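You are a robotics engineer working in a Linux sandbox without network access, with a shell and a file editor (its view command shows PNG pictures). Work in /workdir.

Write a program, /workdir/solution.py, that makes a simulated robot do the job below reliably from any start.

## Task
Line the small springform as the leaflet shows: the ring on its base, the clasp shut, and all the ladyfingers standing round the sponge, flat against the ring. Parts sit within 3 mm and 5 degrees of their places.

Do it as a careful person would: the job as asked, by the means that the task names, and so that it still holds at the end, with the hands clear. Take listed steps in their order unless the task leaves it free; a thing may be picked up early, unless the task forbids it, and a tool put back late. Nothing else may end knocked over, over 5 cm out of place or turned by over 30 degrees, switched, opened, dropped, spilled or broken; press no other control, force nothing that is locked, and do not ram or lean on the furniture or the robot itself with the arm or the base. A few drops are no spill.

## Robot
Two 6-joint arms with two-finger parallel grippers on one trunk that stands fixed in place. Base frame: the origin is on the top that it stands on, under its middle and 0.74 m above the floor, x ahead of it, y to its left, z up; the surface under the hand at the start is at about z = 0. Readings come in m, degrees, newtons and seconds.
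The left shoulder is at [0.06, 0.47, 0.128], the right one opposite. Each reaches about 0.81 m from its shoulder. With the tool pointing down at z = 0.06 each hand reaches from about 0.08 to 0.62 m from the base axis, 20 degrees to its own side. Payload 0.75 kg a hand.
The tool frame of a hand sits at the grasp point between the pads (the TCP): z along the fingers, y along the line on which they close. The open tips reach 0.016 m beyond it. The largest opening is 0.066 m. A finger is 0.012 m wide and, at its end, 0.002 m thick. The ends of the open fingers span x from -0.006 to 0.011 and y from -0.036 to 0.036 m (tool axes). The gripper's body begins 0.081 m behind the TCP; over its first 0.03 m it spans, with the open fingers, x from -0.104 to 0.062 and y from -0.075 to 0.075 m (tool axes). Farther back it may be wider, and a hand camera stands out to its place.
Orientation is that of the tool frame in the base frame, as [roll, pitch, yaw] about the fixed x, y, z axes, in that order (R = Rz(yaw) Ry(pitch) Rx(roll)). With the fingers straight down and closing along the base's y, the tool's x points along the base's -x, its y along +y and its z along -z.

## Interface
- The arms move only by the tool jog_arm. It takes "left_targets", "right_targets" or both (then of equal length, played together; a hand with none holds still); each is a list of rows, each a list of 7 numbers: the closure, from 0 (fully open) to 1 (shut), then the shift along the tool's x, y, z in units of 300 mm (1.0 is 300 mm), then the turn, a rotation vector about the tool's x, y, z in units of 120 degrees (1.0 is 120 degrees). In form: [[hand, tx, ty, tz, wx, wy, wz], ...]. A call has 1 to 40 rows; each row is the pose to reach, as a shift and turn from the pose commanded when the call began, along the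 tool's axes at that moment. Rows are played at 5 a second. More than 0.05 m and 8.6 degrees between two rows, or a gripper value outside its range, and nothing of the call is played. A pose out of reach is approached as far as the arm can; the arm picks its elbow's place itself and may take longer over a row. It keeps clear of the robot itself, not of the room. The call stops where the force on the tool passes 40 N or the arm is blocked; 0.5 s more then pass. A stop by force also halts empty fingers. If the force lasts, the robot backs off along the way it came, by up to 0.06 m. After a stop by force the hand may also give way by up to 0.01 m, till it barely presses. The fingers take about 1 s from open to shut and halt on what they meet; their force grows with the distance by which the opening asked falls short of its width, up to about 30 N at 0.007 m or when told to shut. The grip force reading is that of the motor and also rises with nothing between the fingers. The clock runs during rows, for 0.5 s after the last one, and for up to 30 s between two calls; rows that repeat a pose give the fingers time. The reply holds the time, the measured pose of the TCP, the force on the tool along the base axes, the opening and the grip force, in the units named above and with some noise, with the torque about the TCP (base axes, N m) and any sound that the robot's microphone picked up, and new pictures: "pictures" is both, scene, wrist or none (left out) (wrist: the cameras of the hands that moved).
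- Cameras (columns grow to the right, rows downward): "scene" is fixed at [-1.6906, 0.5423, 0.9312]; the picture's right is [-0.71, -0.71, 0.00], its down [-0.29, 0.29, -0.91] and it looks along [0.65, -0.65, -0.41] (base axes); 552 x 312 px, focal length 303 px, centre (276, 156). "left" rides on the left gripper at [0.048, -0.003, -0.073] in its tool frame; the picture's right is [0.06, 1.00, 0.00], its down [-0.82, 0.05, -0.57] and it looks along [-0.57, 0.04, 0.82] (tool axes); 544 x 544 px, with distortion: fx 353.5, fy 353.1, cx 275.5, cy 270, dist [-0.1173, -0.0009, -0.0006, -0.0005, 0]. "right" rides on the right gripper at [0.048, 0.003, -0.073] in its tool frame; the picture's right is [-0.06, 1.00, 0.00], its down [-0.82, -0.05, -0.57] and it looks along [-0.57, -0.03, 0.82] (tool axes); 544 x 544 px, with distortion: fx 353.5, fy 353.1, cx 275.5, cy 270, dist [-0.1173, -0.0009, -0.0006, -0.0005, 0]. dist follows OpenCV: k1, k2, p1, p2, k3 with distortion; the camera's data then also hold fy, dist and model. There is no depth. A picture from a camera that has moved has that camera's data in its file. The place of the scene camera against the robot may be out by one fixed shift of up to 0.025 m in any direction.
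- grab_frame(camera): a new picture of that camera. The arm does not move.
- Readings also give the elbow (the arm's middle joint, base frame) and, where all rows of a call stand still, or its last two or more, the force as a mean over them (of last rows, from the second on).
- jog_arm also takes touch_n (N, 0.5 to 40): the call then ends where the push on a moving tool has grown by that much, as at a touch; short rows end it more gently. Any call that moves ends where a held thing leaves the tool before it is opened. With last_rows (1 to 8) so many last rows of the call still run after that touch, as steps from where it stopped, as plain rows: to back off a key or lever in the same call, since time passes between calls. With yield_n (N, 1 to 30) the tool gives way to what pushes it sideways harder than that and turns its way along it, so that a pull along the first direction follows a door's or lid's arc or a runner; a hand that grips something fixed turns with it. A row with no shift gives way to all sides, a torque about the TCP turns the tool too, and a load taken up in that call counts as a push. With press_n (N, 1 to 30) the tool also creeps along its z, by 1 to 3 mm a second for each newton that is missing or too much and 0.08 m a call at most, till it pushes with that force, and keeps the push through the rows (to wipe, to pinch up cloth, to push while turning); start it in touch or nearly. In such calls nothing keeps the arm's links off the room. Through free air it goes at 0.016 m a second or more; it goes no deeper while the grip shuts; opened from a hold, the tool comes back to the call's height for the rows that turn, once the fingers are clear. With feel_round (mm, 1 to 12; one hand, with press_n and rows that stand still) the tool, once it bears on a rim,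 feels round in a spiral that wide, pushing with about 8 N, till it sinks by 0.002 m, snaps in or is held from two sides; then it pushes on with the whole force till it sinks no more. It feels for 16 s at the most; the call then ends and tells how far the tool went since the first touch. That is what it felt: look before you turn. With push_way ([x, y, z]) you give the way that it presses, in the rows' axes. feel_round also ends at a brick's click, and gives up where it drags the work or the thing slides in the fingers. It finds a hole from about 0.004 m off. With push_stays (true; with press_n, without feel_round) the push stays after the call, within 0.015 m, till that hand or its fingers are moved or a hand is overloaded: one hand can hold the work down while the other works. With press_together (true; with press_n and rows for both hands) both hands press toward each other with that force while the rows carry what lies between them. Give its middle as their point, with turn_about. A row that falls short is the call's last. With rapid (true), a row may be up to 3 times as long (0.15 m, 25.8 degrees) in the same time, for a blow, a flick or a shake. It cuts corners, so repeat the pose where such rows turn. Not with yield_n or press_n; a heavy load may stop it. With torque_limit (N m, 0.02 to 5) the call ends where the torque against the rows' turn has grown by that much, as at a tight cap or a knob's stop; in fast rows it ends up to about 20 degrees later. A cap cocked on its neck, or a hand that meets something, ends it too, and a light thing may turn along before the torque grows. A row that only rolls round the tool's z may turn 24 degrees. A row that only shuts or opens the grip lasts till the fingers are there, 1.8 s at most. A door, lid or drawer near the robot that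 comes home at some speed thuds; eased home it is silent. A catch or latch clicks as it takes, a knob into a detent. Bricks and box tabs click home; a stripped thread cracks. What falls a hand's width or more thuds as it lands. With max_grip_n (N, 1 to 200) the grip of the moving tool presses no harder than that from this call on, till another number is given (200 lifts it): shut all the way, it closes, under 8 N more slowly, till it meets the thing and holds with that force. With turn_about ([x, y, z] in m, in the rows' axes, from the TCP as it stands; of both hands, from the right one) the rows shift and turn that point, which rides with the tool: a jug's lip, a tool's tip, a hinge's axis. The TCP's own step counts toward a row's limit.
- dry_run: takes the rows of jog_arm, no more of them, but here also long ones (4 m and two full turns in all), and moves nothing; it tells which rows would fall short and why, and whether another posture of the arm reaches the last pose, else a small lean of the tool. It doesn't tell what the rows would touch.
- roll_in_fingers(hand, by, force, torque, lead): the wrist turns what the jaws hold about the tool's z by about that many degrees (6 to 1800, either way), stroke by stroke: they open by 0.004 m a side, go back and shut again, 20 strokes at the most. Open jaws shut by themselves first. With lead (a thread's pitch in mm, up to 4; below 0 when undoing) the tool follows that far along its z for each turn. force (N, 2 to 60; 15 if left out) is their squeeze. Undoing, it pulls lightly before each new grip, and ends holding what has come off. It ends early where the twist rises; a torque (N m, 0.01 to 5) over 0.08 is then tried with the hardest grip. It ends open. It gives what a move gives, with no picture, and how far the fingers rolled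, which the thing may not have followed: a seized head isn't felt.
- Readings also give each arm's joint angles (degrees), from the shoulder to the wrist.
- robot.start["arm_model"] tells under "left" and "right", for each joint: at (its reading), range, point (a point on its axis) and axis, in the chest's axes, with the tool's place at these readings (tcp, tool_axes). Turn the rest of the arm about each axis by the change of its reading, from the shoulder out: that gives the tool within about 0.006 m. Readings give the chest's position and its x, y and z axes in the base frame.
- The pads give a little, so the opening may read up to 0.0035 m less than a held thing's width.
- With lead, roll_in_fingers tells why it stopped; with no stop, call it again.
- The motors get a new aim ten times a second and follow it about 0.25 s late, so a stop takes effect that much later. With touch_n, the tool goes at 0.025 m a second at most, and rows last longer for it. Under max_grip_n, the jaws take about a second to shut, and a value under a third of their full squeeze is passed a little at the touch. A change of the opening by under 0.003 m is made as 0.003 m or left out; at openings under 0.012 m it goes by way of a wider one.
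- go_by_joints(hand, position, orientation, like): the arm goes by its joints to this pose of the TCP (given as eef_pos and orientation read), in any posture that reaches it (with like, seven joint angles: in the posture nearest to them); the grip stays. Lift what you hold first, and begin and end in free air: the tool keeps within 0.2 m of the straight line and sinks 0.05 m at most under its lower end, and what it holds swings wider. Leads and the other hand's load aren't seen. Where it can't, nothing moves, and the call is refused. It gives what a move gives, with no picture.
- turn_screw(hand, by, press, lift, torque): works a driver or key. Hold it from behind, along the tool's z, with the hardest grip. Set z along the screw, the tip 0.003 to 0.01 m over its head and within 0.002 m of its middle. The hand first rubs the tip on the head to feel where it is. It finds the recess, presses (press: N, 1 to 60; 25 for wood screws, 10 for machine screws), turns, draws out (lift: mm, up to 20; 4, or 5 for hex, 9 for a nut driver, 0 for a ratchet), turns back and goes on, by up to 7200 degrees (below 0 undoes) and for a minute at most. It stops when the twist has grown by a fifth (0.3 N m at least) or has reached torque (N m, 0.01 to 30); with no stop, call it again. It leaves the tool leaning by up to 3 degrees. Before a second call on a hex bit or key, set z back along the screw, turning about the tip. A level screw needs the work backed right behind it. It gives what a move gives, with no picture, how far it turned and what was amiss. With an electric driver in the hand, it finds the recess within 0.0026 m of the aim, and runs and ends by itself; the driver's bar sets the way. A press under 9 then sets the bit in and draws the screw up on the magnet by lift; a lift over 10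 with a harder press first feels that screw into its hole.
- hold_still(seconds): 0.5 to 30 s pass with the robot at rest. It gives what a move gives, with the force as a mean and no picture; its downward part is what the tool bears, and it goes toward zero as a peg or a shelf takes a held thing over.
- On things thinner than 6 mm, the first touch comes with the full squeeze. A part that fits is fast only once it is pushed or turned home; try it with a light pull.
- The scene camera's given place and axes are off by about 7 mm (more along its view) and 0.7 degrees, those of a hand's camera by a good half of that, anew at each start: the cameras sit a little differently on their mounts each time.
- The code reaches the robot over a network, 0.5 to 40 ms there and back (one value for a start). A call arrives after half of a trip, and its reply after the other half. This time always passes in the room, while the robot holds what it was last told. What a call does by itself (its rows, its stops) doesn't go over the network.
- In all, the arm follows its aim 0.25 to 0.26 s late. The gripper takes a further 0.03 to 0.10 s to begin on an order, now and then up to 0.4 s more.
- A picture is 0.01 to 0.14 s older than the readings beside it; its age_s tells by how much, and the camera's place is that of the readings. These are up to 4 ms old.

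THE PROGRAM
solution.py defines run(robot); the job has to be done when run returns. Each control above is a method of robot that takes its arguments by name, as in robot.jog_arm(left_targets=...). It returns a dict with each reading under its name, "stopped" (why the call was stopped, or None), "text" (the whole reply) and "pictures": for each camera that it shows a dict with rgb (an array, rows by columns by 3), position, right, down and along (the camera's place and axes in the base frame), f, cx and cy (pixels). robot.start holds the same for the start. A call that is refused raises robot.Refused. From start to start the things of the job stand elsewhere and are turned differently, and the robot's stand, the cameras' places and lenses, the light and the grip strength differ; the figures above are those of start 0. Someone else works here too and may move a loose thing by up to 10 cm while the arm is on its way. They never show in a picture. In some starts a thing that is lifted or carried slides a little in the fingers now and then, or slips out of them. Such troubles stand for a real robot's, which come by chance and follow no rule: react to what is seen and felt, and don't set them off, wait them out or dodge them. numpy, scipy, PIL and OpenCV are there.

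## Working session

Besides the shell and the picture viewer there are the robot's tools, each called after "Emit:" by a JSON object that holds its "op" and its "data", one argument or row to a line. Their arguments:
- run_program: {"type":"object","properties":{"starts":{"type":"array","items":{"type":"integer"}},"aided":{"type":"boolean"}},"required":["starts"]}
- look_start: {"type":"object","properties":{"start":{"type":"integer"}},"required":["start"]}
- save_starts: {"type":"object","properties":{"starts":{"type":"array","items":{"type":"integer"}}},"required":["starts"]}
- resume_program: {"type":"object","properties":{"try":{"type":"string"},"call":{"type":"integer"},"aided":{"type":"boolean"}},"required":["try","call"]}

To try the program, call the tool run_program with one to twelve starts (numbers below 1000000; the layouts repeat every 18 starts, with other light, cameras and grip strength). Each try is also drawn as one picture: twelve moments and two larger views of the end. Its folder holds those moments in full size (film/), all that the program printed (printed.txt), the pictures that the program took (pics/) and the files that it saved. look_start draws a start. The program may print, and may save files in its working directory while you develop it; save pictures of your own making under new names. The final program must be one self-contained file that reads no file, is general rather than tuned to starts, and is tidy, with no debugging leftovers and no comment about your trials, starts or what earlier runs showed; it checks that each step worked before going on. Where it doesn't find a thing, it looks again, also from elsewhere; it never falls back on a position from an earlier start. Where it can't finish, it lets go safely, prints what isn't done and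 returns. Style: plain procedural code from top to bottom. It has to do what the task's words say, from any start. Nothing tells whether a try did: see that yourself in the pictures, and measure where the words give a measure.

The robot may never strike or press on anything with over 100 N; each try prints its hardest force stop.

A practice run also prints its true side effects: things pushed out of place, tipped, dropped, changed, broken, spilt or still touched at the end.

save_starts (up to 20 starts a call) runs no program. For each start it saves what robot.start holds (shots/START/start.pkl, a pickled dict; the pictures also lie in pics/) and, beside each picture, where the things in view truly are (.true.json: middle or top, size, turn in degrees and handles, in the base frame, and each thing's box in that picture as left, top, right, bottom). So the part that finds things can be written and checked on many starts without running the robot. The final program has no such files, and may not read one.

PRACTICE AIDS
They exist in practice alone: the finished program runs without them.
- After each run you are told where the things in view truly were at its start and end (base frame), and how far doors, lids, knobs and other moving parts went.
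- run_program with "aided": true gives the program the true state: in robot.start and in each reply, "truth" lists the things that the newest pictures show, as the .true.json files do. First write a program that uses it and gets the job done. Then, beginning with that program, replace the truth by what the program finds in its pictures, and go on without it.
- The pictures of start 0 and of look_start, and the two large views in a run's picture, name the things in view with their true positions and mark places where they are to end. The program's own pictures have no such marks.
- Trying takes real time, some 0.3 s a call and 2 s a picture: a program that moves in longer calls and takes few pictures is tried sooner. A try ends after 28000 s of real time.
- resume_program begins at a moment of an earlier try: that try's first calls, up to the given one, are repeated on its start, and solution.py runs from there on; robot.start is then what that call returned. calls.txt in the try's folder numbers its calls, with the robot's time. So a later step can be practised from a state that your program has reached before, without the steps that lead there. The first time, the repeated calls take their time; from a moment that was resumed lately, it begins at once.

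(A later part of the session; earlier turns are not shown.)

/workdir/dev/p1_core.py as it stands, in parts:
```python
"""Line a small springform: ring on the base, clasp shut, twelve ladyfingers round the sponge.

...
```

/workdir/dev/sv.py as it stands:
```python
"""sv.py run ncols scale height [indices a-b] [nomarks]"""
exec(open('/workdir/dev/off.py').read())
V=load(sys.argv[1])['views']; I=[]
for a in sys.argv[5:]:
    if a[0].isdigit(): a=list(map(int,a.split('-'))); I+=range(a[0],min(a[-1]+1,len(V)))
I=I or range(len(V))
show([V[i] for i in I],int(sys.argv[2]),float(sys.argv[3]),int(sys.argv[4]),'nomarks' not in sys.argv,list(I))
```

```bash
cd /workdir; grep -E "CHECK|TROUBLE|FAIL|!!|grip" runs/021_start2/say.txt | sed 's/ladyfinger/L/; s/ CHECK//; s/np.float64//' | cut -c1-130; cd dev; python3 sv.py 021.2 2 1.3 420 97-98
```

```text
[c109 v2 t146] grip right (17,) {'rows': 1} w 17.0 f 0.0 F [1.7, 1.2, 3.3]
[c110 v2 t146] grip right (11.3,) {'rows': 1} w 11.0 f 0.0 F [-0.8, -1.5, 2.4]
[c111 v2 t148] grip right (7.5, 8) {'rows': 1} w 9.0 f 10.6 F [-2.8, -4.0, 2.2]
[c114 v3 t152]    L 1 r 47.1 az 47.2 z 141.8 out 1.4 tang -2.0 yaw -1.6 TRUE r 46.9 az 47.1 z 143 tilt 2
[c116 v4 t155]    L 1 r 48.9 az 44.7 z 89.4 out 0.2 tang 0.4 yaw 1.2 TRUE r 48.5 az 44.3 z 91 tilt 1
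[c118 v5 t156]    L 1 r 55.8 az 46.6 z 73.6 out 0.1 tang 0.1 yaw -1.2 TRUE r 55.9 az 46.3 z 75 tilt 1
[c120 v6 t158]    L 1 r 54.4 az 46.5 z 58.2 out 0.1 tang 0.0 yaw -0.9 TRUE r 53.8 az 45.6 z 60 tilt 1
[c122 v7 t159]    L 1 r 54.6 az 46.4 z 47.4 out 0.1 tang 0.1 yaw -0.6 TRUE r 54.7 az 45.5 z 49 tilt 1
[c123 v7 t160] grip right (20, 8) {} w 20.0 f 0.1 F [-1.5, -2.3, 0.8]
[c125 v8 t162]    L 1 r 54.9 az 45.1 z 45.4 out 0.7 tang 0.3 yaw 0.3 TRUE r 54.7 az 45.5 z 49 tilt 0
[c131 v10 t168] grip right (17,) {'rows': 1} w 17.2 f 0.1 F [-2.2, -1.8, 0.2]
[c132 v10 t169] grip right (11.3,) {'rows': 1} w 11.0 f 0.1 F [-3.5, -2.6, 1.8]
[c133 v10 t170] grip right (7.5, 8) {'rows': 1} w 9.0 f 9.6 F [-0.2, -0.4, 1.3]
[c136 v11 t174]    L 2 r 48.7 az 76.4 z 143.4 out -0.1 tang -3.4 yaw 0.9 TRUE r 48.1 az 79.3 z 142 tilt 2
[c138 v12 t177]    L 2 r 48.7 az 80.3 z 87.5 out 0.4 tang 0.2 yaw -2.4 TRUE r 48.1 az 82.7 z 87 tilt 1
[c140 v13 t178]    L 2 r 55.0 az 79.7 z 75.1 out 0.3 tang -0.0 yaw -2.7 TRUE r 54.5 az 81.7 z 75 tilt 1
[c142 v14 t180]    L 2 r 54.5 az 76.5 z 57.5 out -0.0 tang 0.4 yaw -0.3 TRUE r 54.5 az 78.8 z 57 tilt 1
[c144 v15 t181]    L 2 r 53.6 az 78.7 z 49.3 out 0.3 tang -0.1 yaw -2.6 TRUE r 53.8 az 79.5 z 49 tilt 3
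[c145 v15 t182] grip right (20, 8) {} w 20.0 f 0.0 F [-1.2, -1.1, 2.5]
[c147 v16 t184]    L 2 r 53.6 az 76.2 z 45.2 out 0.1 tang 0.3 yaw 1.3 TRUE r 53.2 az 77.2 z 49 tilt 1
[c153 v18 t191] grip right (17,) {'rows': 1} w 17.2 f 0.1 F [1.6, 0.9, 3.9]
[c154 v18 t192] grip right (11.3,) {'rows': 1} w 11.0 f 0.1 F [-0.5, -0.8, 1.9]
[c155 v18 t193] grip right (7.5, 8) {'rows': 1} w 9.0 f 9.7 F [-1.6, -0.7, 0.7]
[c158 v19 t198]    L 3 r 47.5 az 104.8 z 137.7 out 0.1 tang -2.1 yaw 2.8 TRUE r 47.4 az 107.6 z 138 tilt 2
[c160 v20 t200]    L 3 r 50.6 az 109.0 z 91.3 out 0.1 tang -0.3 yaw -1.3 TRUE r 50.4 az 112.2 z 92 tilt 0
[c162 v21 t202]    L 3 r 55.0 az 108.0 z 74.4 out 0.0 tang -0.3 yaw -0.8 TRUE r 54.8 az 111.2 z 75 tilt 0
[c164 v22 t203]    L 3 r 55.0 az 106.4 z 58.5 out -0.1 tang -0.0 yaw -0.6 TRUE r 54.4 az 108.9 z 59 tilt 0
[c166 v23 t204]    L 3 r 55.1 az 106.0 z 48.2 out -0.3 tang 0.1 yaw -0.2 TRUE r 54.7 az 107.9 z 49 tilt 0
[c167 v23 t205] grip right (20, 8) {} w 20.0 f 0.1 F [-0.8, -0.7, 2.0]
[c169 v24 t207]    L 3 r 56.5 az 106.0 z 46.3 out -3.0 tang 1.3 yaw -1.2 TRUE r 54.7 az 107.9 z 49 tilt 0
[c175 v26 t214] grip right (17,) {'rows': 1} w 17.2 f 0.1 F [-0.9, -0.4, 2.0]
[c176 v26 t215] grip right (11.3,) {'rows': 1} w 11.0 f 0.0 F [-1.3, -0.8, 2.1]
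[c177 v26 t216] grip right (7.5, 8) {'rows': 1} w 9.0 f 9.4 F [-1.1, -1.8, 1.9]
[c180 v27 t221]    L 4 r 46.7 az 138.6 z 137.5 out -0.2 tang 3.6 yaw 0.1 TRUE r 46.8 az 142.1 z 138 tilt 4
[c182 v28 t224]    L 4 r 48.3 az 137.8 z 90.0 out 0.3 tang 0.2 yaw -1.2 TRUE r 47.5 az 140.6 z 90 tilt 1
[c184 v29 t226]    L 4 r 55.7 az 136.6 z 73.8 out 0.4 tang -0.1 yaw -0.9 TRUE r 55.5 az 139.5 z 74 tilt 1
[c186 v30 t227]    L 4 r 55.4 az 135.2 z 59.3 out 0.2 tang -0.5 yaw -0.2 TRUE r 55.1 az 137.5 z 59 tilt 0
[c188 v31 t228]    L 4 r 55.4 az 135.3 z 49.1 out 0.3 tang -0.5 yaw -0.5 TRUE r 55.1 az 137.5 z 49 tilt 0
[c189 v31 t230] grip right (20, 8) {} w 20.0 f 0.1 F [0.2, 0.6, 3.9]
[c191 v32 t231]    L 4 r 55.1 az 135.4 z 49.0 out 0.3 tang -0.6 yaw -0.2 TRUE r 55.1 az 137.5 z 49 tilt 0
[c197 v34 t239] grip right (17,) {'rows': 1} w 17.2 f 0.1 F [0.7, -0.8, 2.7]
[c198 v34 t240] grip right (11.3,) {'rows': 1} w 11.0 f 0.0 F [-0.1, 0.1, 3.1]
[c199 v34 t241] grip right (7.5, 8) {'rows': 1} w 9.0 f 10.1 F [-0.5, -0.9, 2.6]
[c202 v35 t247]    L 5 r 45.4 az 172.1 z 135.5 out 0.9 tang 4.1 yaw -4.6 TRUE r 45.3 az 174.6 z 134 tilt 4
[c204 v36 t249]    L 5 r 50.4 az 165.5 z 89.2 out 0.2 tang -0.1 yaw 1.8 TRUE r 50.3 az 167.0 z 87 tilt 1
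[c206 v37 t251]    L 5 r 55.4 az 166.1 z 74.1 out 0.0 tang -0.2 yaw 0.9 TRUE r 55.2 az 168.1 z 73 tilt 1
[c208 v38 t252]    L 5 r 56.1 az 164.1 z 59.0 out 0.2 tang -0.2 yaw 1.1 TRUE r 56.1 az 165.9 z 58 tilt 1
[c210 v39 t254]    L 5 r 57.1 az 165.3 z 50.3 out -0.2 tang -0.8 yaw 0.0 TRUE r 56.7 az 166.7 z 49 tilt 1
[c211 v39 t256] grip right (20, 8) {} w 20.2 f 0.0 F [2.1, 4.3, 0.3]
[c213 v40 t258]    L 5 r 56.0 az 164.7 z 50.8 out 0.0 tang -0.3 yaw 1.7 TRUE r 56.1 az 165.9 z 49 tilt 0
[c219 v42 t265] grip right (17,) {'rows': 1} w 17.2 f 0.1 F [-0.1, 0.5, 3.2]
[c220 v42 t266] grip right (11.3,) {'rows': 1} w 11.2 f 0.0 F [-0.2, 0.7, 2.3]
[c221 v42 t267] grip right (7.699999999999999, 8) {'rows': 1} w 9.0 f 9.8 F [0.6, 0.4, 3.6]
[c224 v43 t273]    L 6 r 45.9 az -160.7 z 136.9 out -0.1 tang 3.5 yaw -1.0 TRUE r 46.3 az -157.7 z 137 tilt 4
[c226 v44 t276]    L 6 r 51.4 az -162.5 z 89.4 out 0.1 tang -0.1 yaw -0.6 TRUE r 51.0 az -159.9 z 89 tilt 1
[c228 v45 t278]    L 6 r 56.6 az -164.5 z 73.7 out 0.3 tang -0.1 yaw 1.1 TRUE r 56.9 az -162.4 z 73 tilt 1
[c230 v46 t279]    L 6 r 56.2 az -164.7 z 58.6 out -0.0 tang 0.1 yaw 0.7 TRUE r 55.0 az -163.1 z 58 tilt 0
[c232 v47 t280]    L 6 r 57.3 az -164.7 z 49.1 out -0.3 tang -0.1 yaw 0.9 TRUE r 56.0 az -162.8 z 49 tilt 1
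[c233 v47 t281] grip right (20, 8) {} w 20.2 f 0.0 F [0.7, -0.7, 2.3]
[c235 v48 t283]    L 6 r 56.1 az -165.0 z 47.3 out 0.5 tang -0.7 yaw 0.2 TRUE r 55.0 az -163.1 z 49 tilt 0
[c241 v50 t290] grip right (17,) {'rows': 1} w 17.2 f 0.0 F [0.8, -0.2, 2.7]
[c242 v50 t291] grip right (11.3,) {'rows': 1} w 11.2 f 0.3 F [0.6, -0.7, 1.4]
[c243 v50 t292] grip right (7.699999999999999, 8) {'rows': 1} w 9.0 f 9.0 F [-2.7, -5.0, 2.0]
[c246 v51 t298]    L 7 r 48.1 az -125.7 z 146.1 out -0.8 tang 2.7 yaw -6.7 TRUE r 47.8 az -124.4 z 146 tilt 3
[c248 v52 t301]    L 7 r 51.8 az -135.3 z 88.1 out -0.1 tang 0.0 yaw 2.1 TRUE r 50.8 az -133.8 z 88 tilt 0
[c250 v53 t302]    L 7 r 56.5 az -134.0 z 72.9 out 0.2 tang -0.1 yaw 1.1 TRUE r 56.1 az -132.7 z 73 tilt 0
[c252 v54 t304]    L 7 r 55.8 az -134.4 z 58.0 out 0.1 tang -0.1 yaw -0.6 TRUE r 55.1 az -132.5 z 58 tilt 0
[c254 v55 t305]    L 7 r 56.3 az -135.2 z 49.1 out 0.5 tang -0.0 yaw -0.2 TRUE r 55.9 az -133.7 z 49 tilt 1
[c255 v55 t306] grip right (20, 8) {} w 20.0 f 0.1 F [-0.2, 1.5, 3.0]
[c257 v56 t308]    L 7 r 55.6 az -135.4 z 47.2 out 0.3 tang -0.3 yaw -0.6 TRUE r 54.9 az -133.5 z 49 tilt 0
[c263 v58 t315] grip right (17,) {'rows': 1} w 17.2 f 0.1 F [1.0, -0.4, 1.4]
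[c264 v58 t316] grip right (11.3,) {'rows': 1} w 11.0 f 0.1 F [0.8, 0.3, 1.6]
[c265 v58 t317] grip right (7.5, 8) {'rows': 1} w 9.0 f 9.5 F [0.7, -0.2, 4.3]
[c268 v59 t323]    L 8 r 48.1 az -99.8 z 145.6 out 0.1 tang 3.2 yaw -2.4 TRUE r 47.4 az -98.1 z 145 tilt 3
[c270 v60 t326]    L 8 r 51.6 az -104.8 z 85.8 out 0.3 tang 0.0 yaw 0.9 TRUE r 50.3 az -103.0 z 86 tilt 0
[c272 v61 t327]    L 8 r 56.4 az -105.2 z 73.5 out 0.3 tang 0.1 yaw 1.6 TRUE r 55.3 az -103.4 z 74 tilt 0
[c274 v62 t329]    L 8 r 55.7 az -104.1 z 59.6 out 0.5 tang 0.1 yaw 0.2 TRUE r 55.2 az -101.9 z 60 tilt 0
[c276 v63 t330]    L 8 r 56.7 az -105.4 z 48.8 out 0.3 tang 0.5 yaw 1.3 TRUE r 56.0 az -102.6 z 49 tilt 0
[c277 v63 t331] grip right (20, 8) {} w 20.0 f 0.1 F [-0.4, 1.6, 3.6]
[c279 v64 t333]    L 8 r 56.6 az -105.8 z 47.3 out 0.1 tang 0.3 yaw 2.3 TRUE r 56.0 az -102.6 z 49 tilt 0
[c285 v66 t341] grip right (17,) {'rows': 1} w 17.2 f 0.0 F [1.8, 1.5, 1.9]
[c286 v66 t342] grip right (11.3,) {'rows': 1} w 11.0 f 0.1 F [-2.9, -2.9, 0.3]
[c287 v66 t342] grip right (7.5, 8) {'rows': 1} w 9.0 f 9.7 F [-2.7, -2.5, 1.5]
[c290 v67 t348]    L 9 r 48.3 az -69.6 z 143.7 out 0.1 tang 2.9 yaw -2.8 TRUE r 47.3 az -67.4 z 143 tilt 3
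[c292 v68 t351]   fit ring FAIL n20 q0.40 chi2 d0.0 (-0.8 -0.9 3.0 yaw -130.3 lean 0.2) base
[c292 v68 t351]    L 9 r 49.8 az -77.0 z 87.4 out 0.6 tang 0.2 yaw 4.6 TRUE r 49.0 az -74.3 z 88 tilt 0
[c294 v69 t353]    L 9 r 56.6 az -75.1 z 73.9 out -0.1 tang 0.1 yaw 1.0 TRUE r 56.0 az -72.8 z 74 tilt 1
[c296 v70 t354]    L 9 r 56.3 az -76.5 z 59.4 out -0.1 tang 0.2 yaw 1.9 TRUE r 54.4 az -74.4 z 60 tilt 0
[c298 v71 t355]    L 9 r 55.3 az -75.5 z 48.8 out 0.0 tang 0.3 yaw 0.8 TRUE r 54.1 az -73.4 z 49 tilt 0
[c299 v71 t357] grip right (20, 8) {} w 20.0 f 0.0 F [0.2, 1.4, 4.2]
[c301 v72 t358]    L 9 r 55.3 az -75.6 z 47.7 out 0.8 tang 0.3 yaw 0.5 TRUE r 54.1 az -73.4 z 49 tilt 0
[c307 v74 t366] grip right (17,) {'rows': 1} w 17.2 f 0.1 F [0.1, 0.8, 2.7]
[c308 v74 t367] grip right (11.3,) {'rows': 1} w 11.0 f 0.0 F [0.5, 0.0, 2.9]
[c309 v74 t368] grip right (7.5, 8) {'rows': 1} w 9.0 f 9.3 F [0.6, 0.0, 5.1]
[c312 v75 t374]    L 10 r 49.5 az -42.9 z 144.1 out 0.5 tang 3.5 yaw -0.1 TRUE r 47.3 az -40.6 z 144 tilt 4
[c314 v76 t377]    L 10 r 49.0 az -46.3 z 88.5 out -0.0 tang 0.1 yaw 2.5 TRUE r 47.7 az -44.3 z 89 tilt 0
[c316 v77 t379]    L 10 r 55.6 az -44.2 z 73.0 out 0.2 tang 0.2 yaw 0.2 TRUE r 54.1 az -42.3 z 73 tilt 0
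[c318 v78 t380]    L 10 r 55.8 az -44.6 z 57.7 out 0.0 tang -0.4 yaw 0.5 TRUE r 55.1 az -42.5 z 58 tilt 1
[c320 v79 t382]    L 10 r 55.4 az -46.6 z 49.0 out 0.2 tang 0.2 yaw 1.0 TRUE r 54.7 az -44.5 z 49 tilt 0
[c321 v79 t383] grip right (20, 8) {} w 20.0 f 0.1 F [-0.9, 1.5, 4.4]
[c323 v80 t384]    L 10 r 55.5 az -46.6 z 47.8 out 1.1 tang 0.3 yaw 0.5 TRUE r 54.7 az -44.5 z 49 tilt 0
[c329 v82 t392] grip right (17,) {'rows': 1} w 17.2 f 0.1 F [-1.0, 0.1, 2.1]
[c330 v82 t393] grip right (11.3,) {'rows': 1} w 11.0 f 0.0 F [0.0, 0.2, 2.9]
[c331 v82 t394] grip right (7.5, 8) {'rows': 1} w 9.2 f 10.3 F [-1.8, -1.6, 2.4]
[c334 v83 t401]    L 11 r 54.4 az -17.3 z 142.7 out 1.0 tang 0.9 yaw 3.8 TRUE r 53.3 az -14.3 z 143 tilt 3
[c336 v84 t403]   fit ring FAIL n20 q0.50 chi0 d0.0 (-0.8 -0.9 3.0 yaw -130.4 lean 0.2) base
[c336 v84 t403]    L 11 r 47.0 az -15.7 z 89.1 out -0.4 tang -0.5 yaw 1.3 TRUE r 46.8 az -12.5 z 90 tilt 4
[c338 v85 t405]    L 11 r 53.0 az -14.8 z 74.4 out 0.1 tang -0.3 yaw 1.1 TRUE r 52.4 az -12.1 z 75 tilt 3
[c340 v86 t406]    L 11 r 55.5 az -15.9 z 57.2 out 0.0 tang -0.2 yaw 0.6 TRUE r 54.6 az -12.7 z 58 tilt 3
[c342 v87 t408]    L 11 r 54.8 az -16.4 z 48.3 out 0.0 tang -0.1 yaw 1.1 TRUE r 53.9 az -13.5 z 49 tilt 3
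[c343 v87 t409] grip right (20, 8) {} w 20.0 f 0.0 F [1.0, 0.9, 2.7]
[c345 v88 t411]    L 11 r 55.0 az -15.2 z 48.0 out 0.6 tang 3.5 yaw 0.3 TRUE r 54.5 az -11.2 z 49 tilt 0
[c351 v90 t418] grip right (17,) {'rows': 1} w 17.2 f 0.1 F [2.1, 1.5, 3.3]
[c352 v90 t419] grip right (11.3,) {'rows': 1} w 11.0 f 0.0 F [-1.5, -0.8, 1.8]
[c353 v90 t420] grip right (7.5, 8) {'rows': 1} w 9.0 f 9.5 F [-2.2, -0.7, 0.9]
[c356 v91 t426]    L 12 r 52.8 az 9.0 z 141.4 out 0.2 tang -0.1 yaw 7.0 TRUE r 51.9 az 10.9 z 141 tilt 2
[c358 v92 t429]   fit ring FAIL n20 q0.55 chi2 d0.0 (-0.8 -0.9 3.0 yaw -130.4 lean 0.2) base
[c358 v92 t429]    L 12 r 46.3 az 15.5 z 88.1 out -0.1 tang -0.8 yaw -0.7 TRUE r 46.2 az 18.3 z 89 tilt 2
[c360 v93 t430]    L 12 r 53.3 az 14.8 z 74.7 out 0.2 tang -0.2 yaw -0.1 TRUE r 52.8 az 17.2 z 75 tilt 1
[c362 v94 t432]    L 12 r 55.2 az 13.6 z 58.4 out 0.0 tang -0.0 yaw 1.4 TRUE r 55.4 az 15.9 z 59 tilt 1
[c364 v95 t433]    L 12 r 53.7 az 14.5 z 48.3 out 0.1 tang 0.0 yaw 0.5 TRUE r 54.1 az 16.6 z 49 tilt 1
[c365 v95 t435] grip right (20, 8) {} w 20.0 f 0.0 F [-1.1, -1.4, 1.2]
[c367 v96 t436]    L 12 r 54.1 az 15.6 z 46.5 out 0.0 tang 1.2 yaw -0.6 TRUE r 53.8 az 17.6 z 49 tilt 0
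[c369 v97 t438]    L 1 r 55.1 az 44.0 z 48.0 out 0.5 tang -0.1 yaw 0.1 TRUE r 55.9 az 46.3 z 49 tilt 0
[c369 v97 t438]    L 2 r 53.7 az 76.0 z 48.6 out -0.0 tang -1.0 yaw 1.6 TRUE r 54.6 az 77.3 z 49 tilt 0
[c369 v97 t438]    L 3 r 56.3 az 107.1 z 49.1 out -2.4 tang -1.7 yaw -1.0 TRUE r 55.7 az 108.2 z 49 tilt 0
[c369 v97 t438]    L 4 r 55.0 az 136.0 z 48.8 out 0.2 tang -0.6 yaw -0.1 TRUE r 55.9 az 136.3 z 49 tilt 0
[c369 v97 t438]    L 5 r 55.8 az 164.9 z 49.2 out 0.0 tang -0.5 yaw 1.9 TRUE r 56.2 az 164.5 z 49 tilt 0
[c369 v97 t438]    L 6 r 56.0 az -164.3 z 47.9 out 0.3 tang -0.4 yaw 0.5 TRUE r 55.4 az -164.1 z 49 tilt 0
[c369 v97 t438]    L 7 r 55.7 az -134.9 z 47.5 out 0.1 tang -0.2 yaw -0.1 TRUE r 54.7 az -134.5 z 49 tilt 0
[c369 v97 t438]    L 8 r 56.4 az -105.4 z 48.1 out -0.2 tang 0.7 yaw 2.2 TRUE r 55.3 az -103.4 z 49 tilt 0
[c369 v97 t438]    L 9 r 55.3 az -75.1 z 48.7 out 0.6 tang 0.8 yaw 1.0 TRUE r 54.1 az -73.4 z 49 tilt 0
[c369 v97 t438]    L 10 r 55.5 az -46.4 z 48.6 out 1.0 tang 0.6 yaw 0.5 TRUE r 54.7 az -44.5 z 49 tilt 0
[c369 v97 t438]    L 11 r 55.2 az -14.8 z 47.6 out 0.5 tang 3.4 yaw -0.9 TRUE r 54.5 az -11.2 z 49 tilt 0
[c369 v97 t438]    L 12 r 54.2 az 15.6 z 46.3 out -0.0 tang 1.2 yaw -1.0 TRUE r 53.8 az 17.6 z 49 tilt 0
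[c371 v98 t441]    L 1 r 55.3 az 44.3 z 47.0 out 0.5 tang 0.3 yaw -0.6 TRUE r 55.9 az 46.3 z 49 tilt 0
[c371 v98 t441]    L 2 r 53.8 az 75.6 z 48.3 out 0.1 tang -0.9 yaw 1.5 TRUE r 54.6 az 77.3 z 49 tilt 0
[c371 v98 t441]    L 3 r 55.4 az 106.8 z 48.9 out -0.8 tang -1.6 yaw -0.4 TRUE r 55.7 az 108.2 z 49 tilt 0
[c371 v98 t441]    L 4 r 55.0 az 135.7 z 48.7 out 0.2 tang -0.6 yaw -0.1 TRUE r 55.9 az 136.3 z 49 tilt 0
[c371 v98 t441]    L 5 r 55.8 az 164.7 z 49.1 out 0.0 tang -0.6 yaw 1.9 TRUE r 56.2 az 164.5 z 49 tilt 0
[c371 v98 t441]    L 6 r 56.0 az -164.5 z 48.3 out 0.3 tang -0.1 yaw 0.6 TRUE r 55.4 az -164.1 z 49 tilt 0
[c371 v98 t441]    L 7 r 55.7 az -134.8 z 48.4 out 0.1 tang 0.3 yaw 0.0 TRUE r 54.7 az -134.5 z 49 tilt 0
[c371 v98 t441]    L 8 r 56.5 az -105.2 z 48.5 out -0.2 tang 0.8 yaw 2.1 TRUE r 55.3 az -103.4 z 49 tilt 0
[c371 v98 t441]    L 9 r 55.3 az -75.2 z 48.2 out 0.4 tang 0.7 yaw 1.2 TRUE r 54.1 az -73.4 z 49 tilt 0
[c371 v98 t441]    L 10 r 55.6 az -46.5 z 48.5 out 1.0 tang 0.7 yaw 0.6 TRUE r 54.7 az -44.5 z 49 tilt 0
[c371 v98 t441]    L 11 r 55.3 az -14.6 z 48.2 out 0.7 tang 1.9 yaw -1.2 TRUE r 54.5 az -11.2 z 49 tilt 0
[c371 v98 t441]    L 12 r 54.2 az 15.0 z 46.5 out -0.1 tang 1.8 yaw -0.7 TRUE r 53.8 az 17.6 z 49 tilt 0
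```

View /workdir/pics/a.png

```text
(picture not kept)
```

```bash
cd /workdir; grep -E "fit ladyfinger.*right$" runs/021_start2/say.txt | awk 'NR%5==1||NR%5==4' | sed 's/  fit ladyfinger/L/; s/ right//' | cut -c6-110; grep -E "fit rack" runs/021_start2/say.txt | awk '{printf "%s %s %s %s | ", $7,$8,$9,$10}'; cd dev;  python3 sv.py 021.2 4 0.65 330 82-85 91-94
```

```text
 v3 t152] L 1 OK n65 q0.97 chi3 d0.4 (3.1 0.1 34.9 | 0.4 178.2 -1.1)
 v6 t158] L 1 OK n65 q1.00 chi0 d0.1 (3.0 0.2 34.9 | 1.5 178.0 -1.3)
 v11 t174] L 2 OK n64 q0.98 chi13 d2.3 (3.7 0.0 34.1 | -0.5 177.6 -0.3)
 v14 t180] L 2 OK n45 q0.93 chi0 d0.2 (3.6 -0.0 34.3 | 0.1 177.7 -0.4)
 v19 t198] L 3 OK n65 q0.98 chi7 d0.6 (3.4 0.1 33.0 | -0.5 177.5 -0.8)
 v22 t203] L 3 OK n48 q0.90 chi0 d0.0 (3.5 0.1 33.0 | -0.3 177.4 -0.6)
 v27 t221] L 4 OK n60 q0.98 chi15 d1.0 (2.2 0.3 35.7 | 0.7 176.1 -0.9)
 v30 t227] L 4 OK n59 q1.00 chi1 d0.2 (2.4 -0.0 35.2 | -0.8 175.8 -0.2)
 v35 t247] L 5 OK n60 q0.95 chi18 d1.1 (2.9 0.1 35.9 | -1.0 175.9 -0.2)
 v38 t252] L 5 OK n53 q0.98 chi1 d0.1 (2.8 -0.1 36.2 | -0.8 176.0 0.1)
 v43 t273] L 6 OK n60 q0.97 chi14 d1.3 (3.3 0.2 34.8 | 0.4 176.7 -0.6)
 v46 t279] L 6 OK n53 q0.98 chi2 d0.2 (3.4 -0.0 34.4 | -0.6 176.4 0.1)
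 v51 t298] L 7 OK n64 q0.94 chi7 d0.7 (2.6 0.3 33.4 | -0.2 177.5 -0.9)
 v54 t304] L 7 OK n59 q0.98 chi1 d0.2 (2.6 0.1 33.4 | -1.2 177.4 -0.2)
 v59 t323] L 8 OK n62 q0.98 chi13 d1.9 (2.4 0.1 36.0 | 0.1 177.4 -0.4)
 v62 t329] L 8 OK n52 q1.00 chi1 d0.2 (2.5 0.0 35.7 | -0.9 177.3 0.0)
 v67 t348] L 9 OK n64 q0.98 chi8 d1.2 (1.6 0.3 32.9 | -0.2 177.1 -0.6)
 v70 t354] L 9 OK n52 q1.00 chi1 d0.2 (1.6 0.1 32.7 | -1.6 176.9 -0.0)
 v75 t374] L 10 OK n62 q0.98 chi11 d1.1 (3.7 0.2 34.3 | 0.5 177.1 -0.5)
 v78 t380] L 10 OK n57 q0.95 chi1 d0.2 (3.7 0.0 33.8 | -0.7 176.4 -0.1)
 v83 t401] L 11 OK n67 q0.79 chi2 d1.3 (5.6 0.6 35.5 | -0.4 179.6 -1.3)
 v86 t406] L 11 OK n36 q1.00 chi0 d0.1 (5.2 0.3 35.8 | 0.9 179.2 -0.9)
 v91 t426] L 12 OK n68 q0.91 chi3 d1.2 (4.6 0.2 35.1 | 0.4 179.2 -0.1)
 v94 t432] L 12 OK n32 q1.00 chi1 d0.1 (4.6 0.2 35.2 | 0.5 178.6 -0.3)
n239 q0.95 chi16 d3.5 | n228 q0.96 chi2 d0.2 | n251 q0.95 chi20 d2.0 | n222 q0.93 chi2 d0.3 | n238 q0.90 chi45 d2.7 | n241 q0.88 chi8 d0.7 | n240 q0.89 chi38 d2.7 | n238 q0.90 chi2 d0.2 | n194 q0.92 chi29 d2.5 | n184 q0.92 chi1 d0.2 | n173 q0.90 chi21 d2.5 | n171 q0.93 chi4 d0.6 | n161 q0.93 chi27 d3.3 | n148 q0.95 chi3 d0.5 | n185 q0.82 chi34 d3.4 | n155 q0.90 chi6 d0.5 | n191 q0.86 chi30 d2.8 | n179 q0.85 chi7 d0.7 | n188 q0.84 chi24 d2.7 | n182 q0.87 chi4 d0.6 | n158 q0.89 chi21 d2.9 | n135 q0.88 chi2 d0.4 | n119 q0.94 chi41 d3.9 | n116 q0.95 chi6 d0.8 | 
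```

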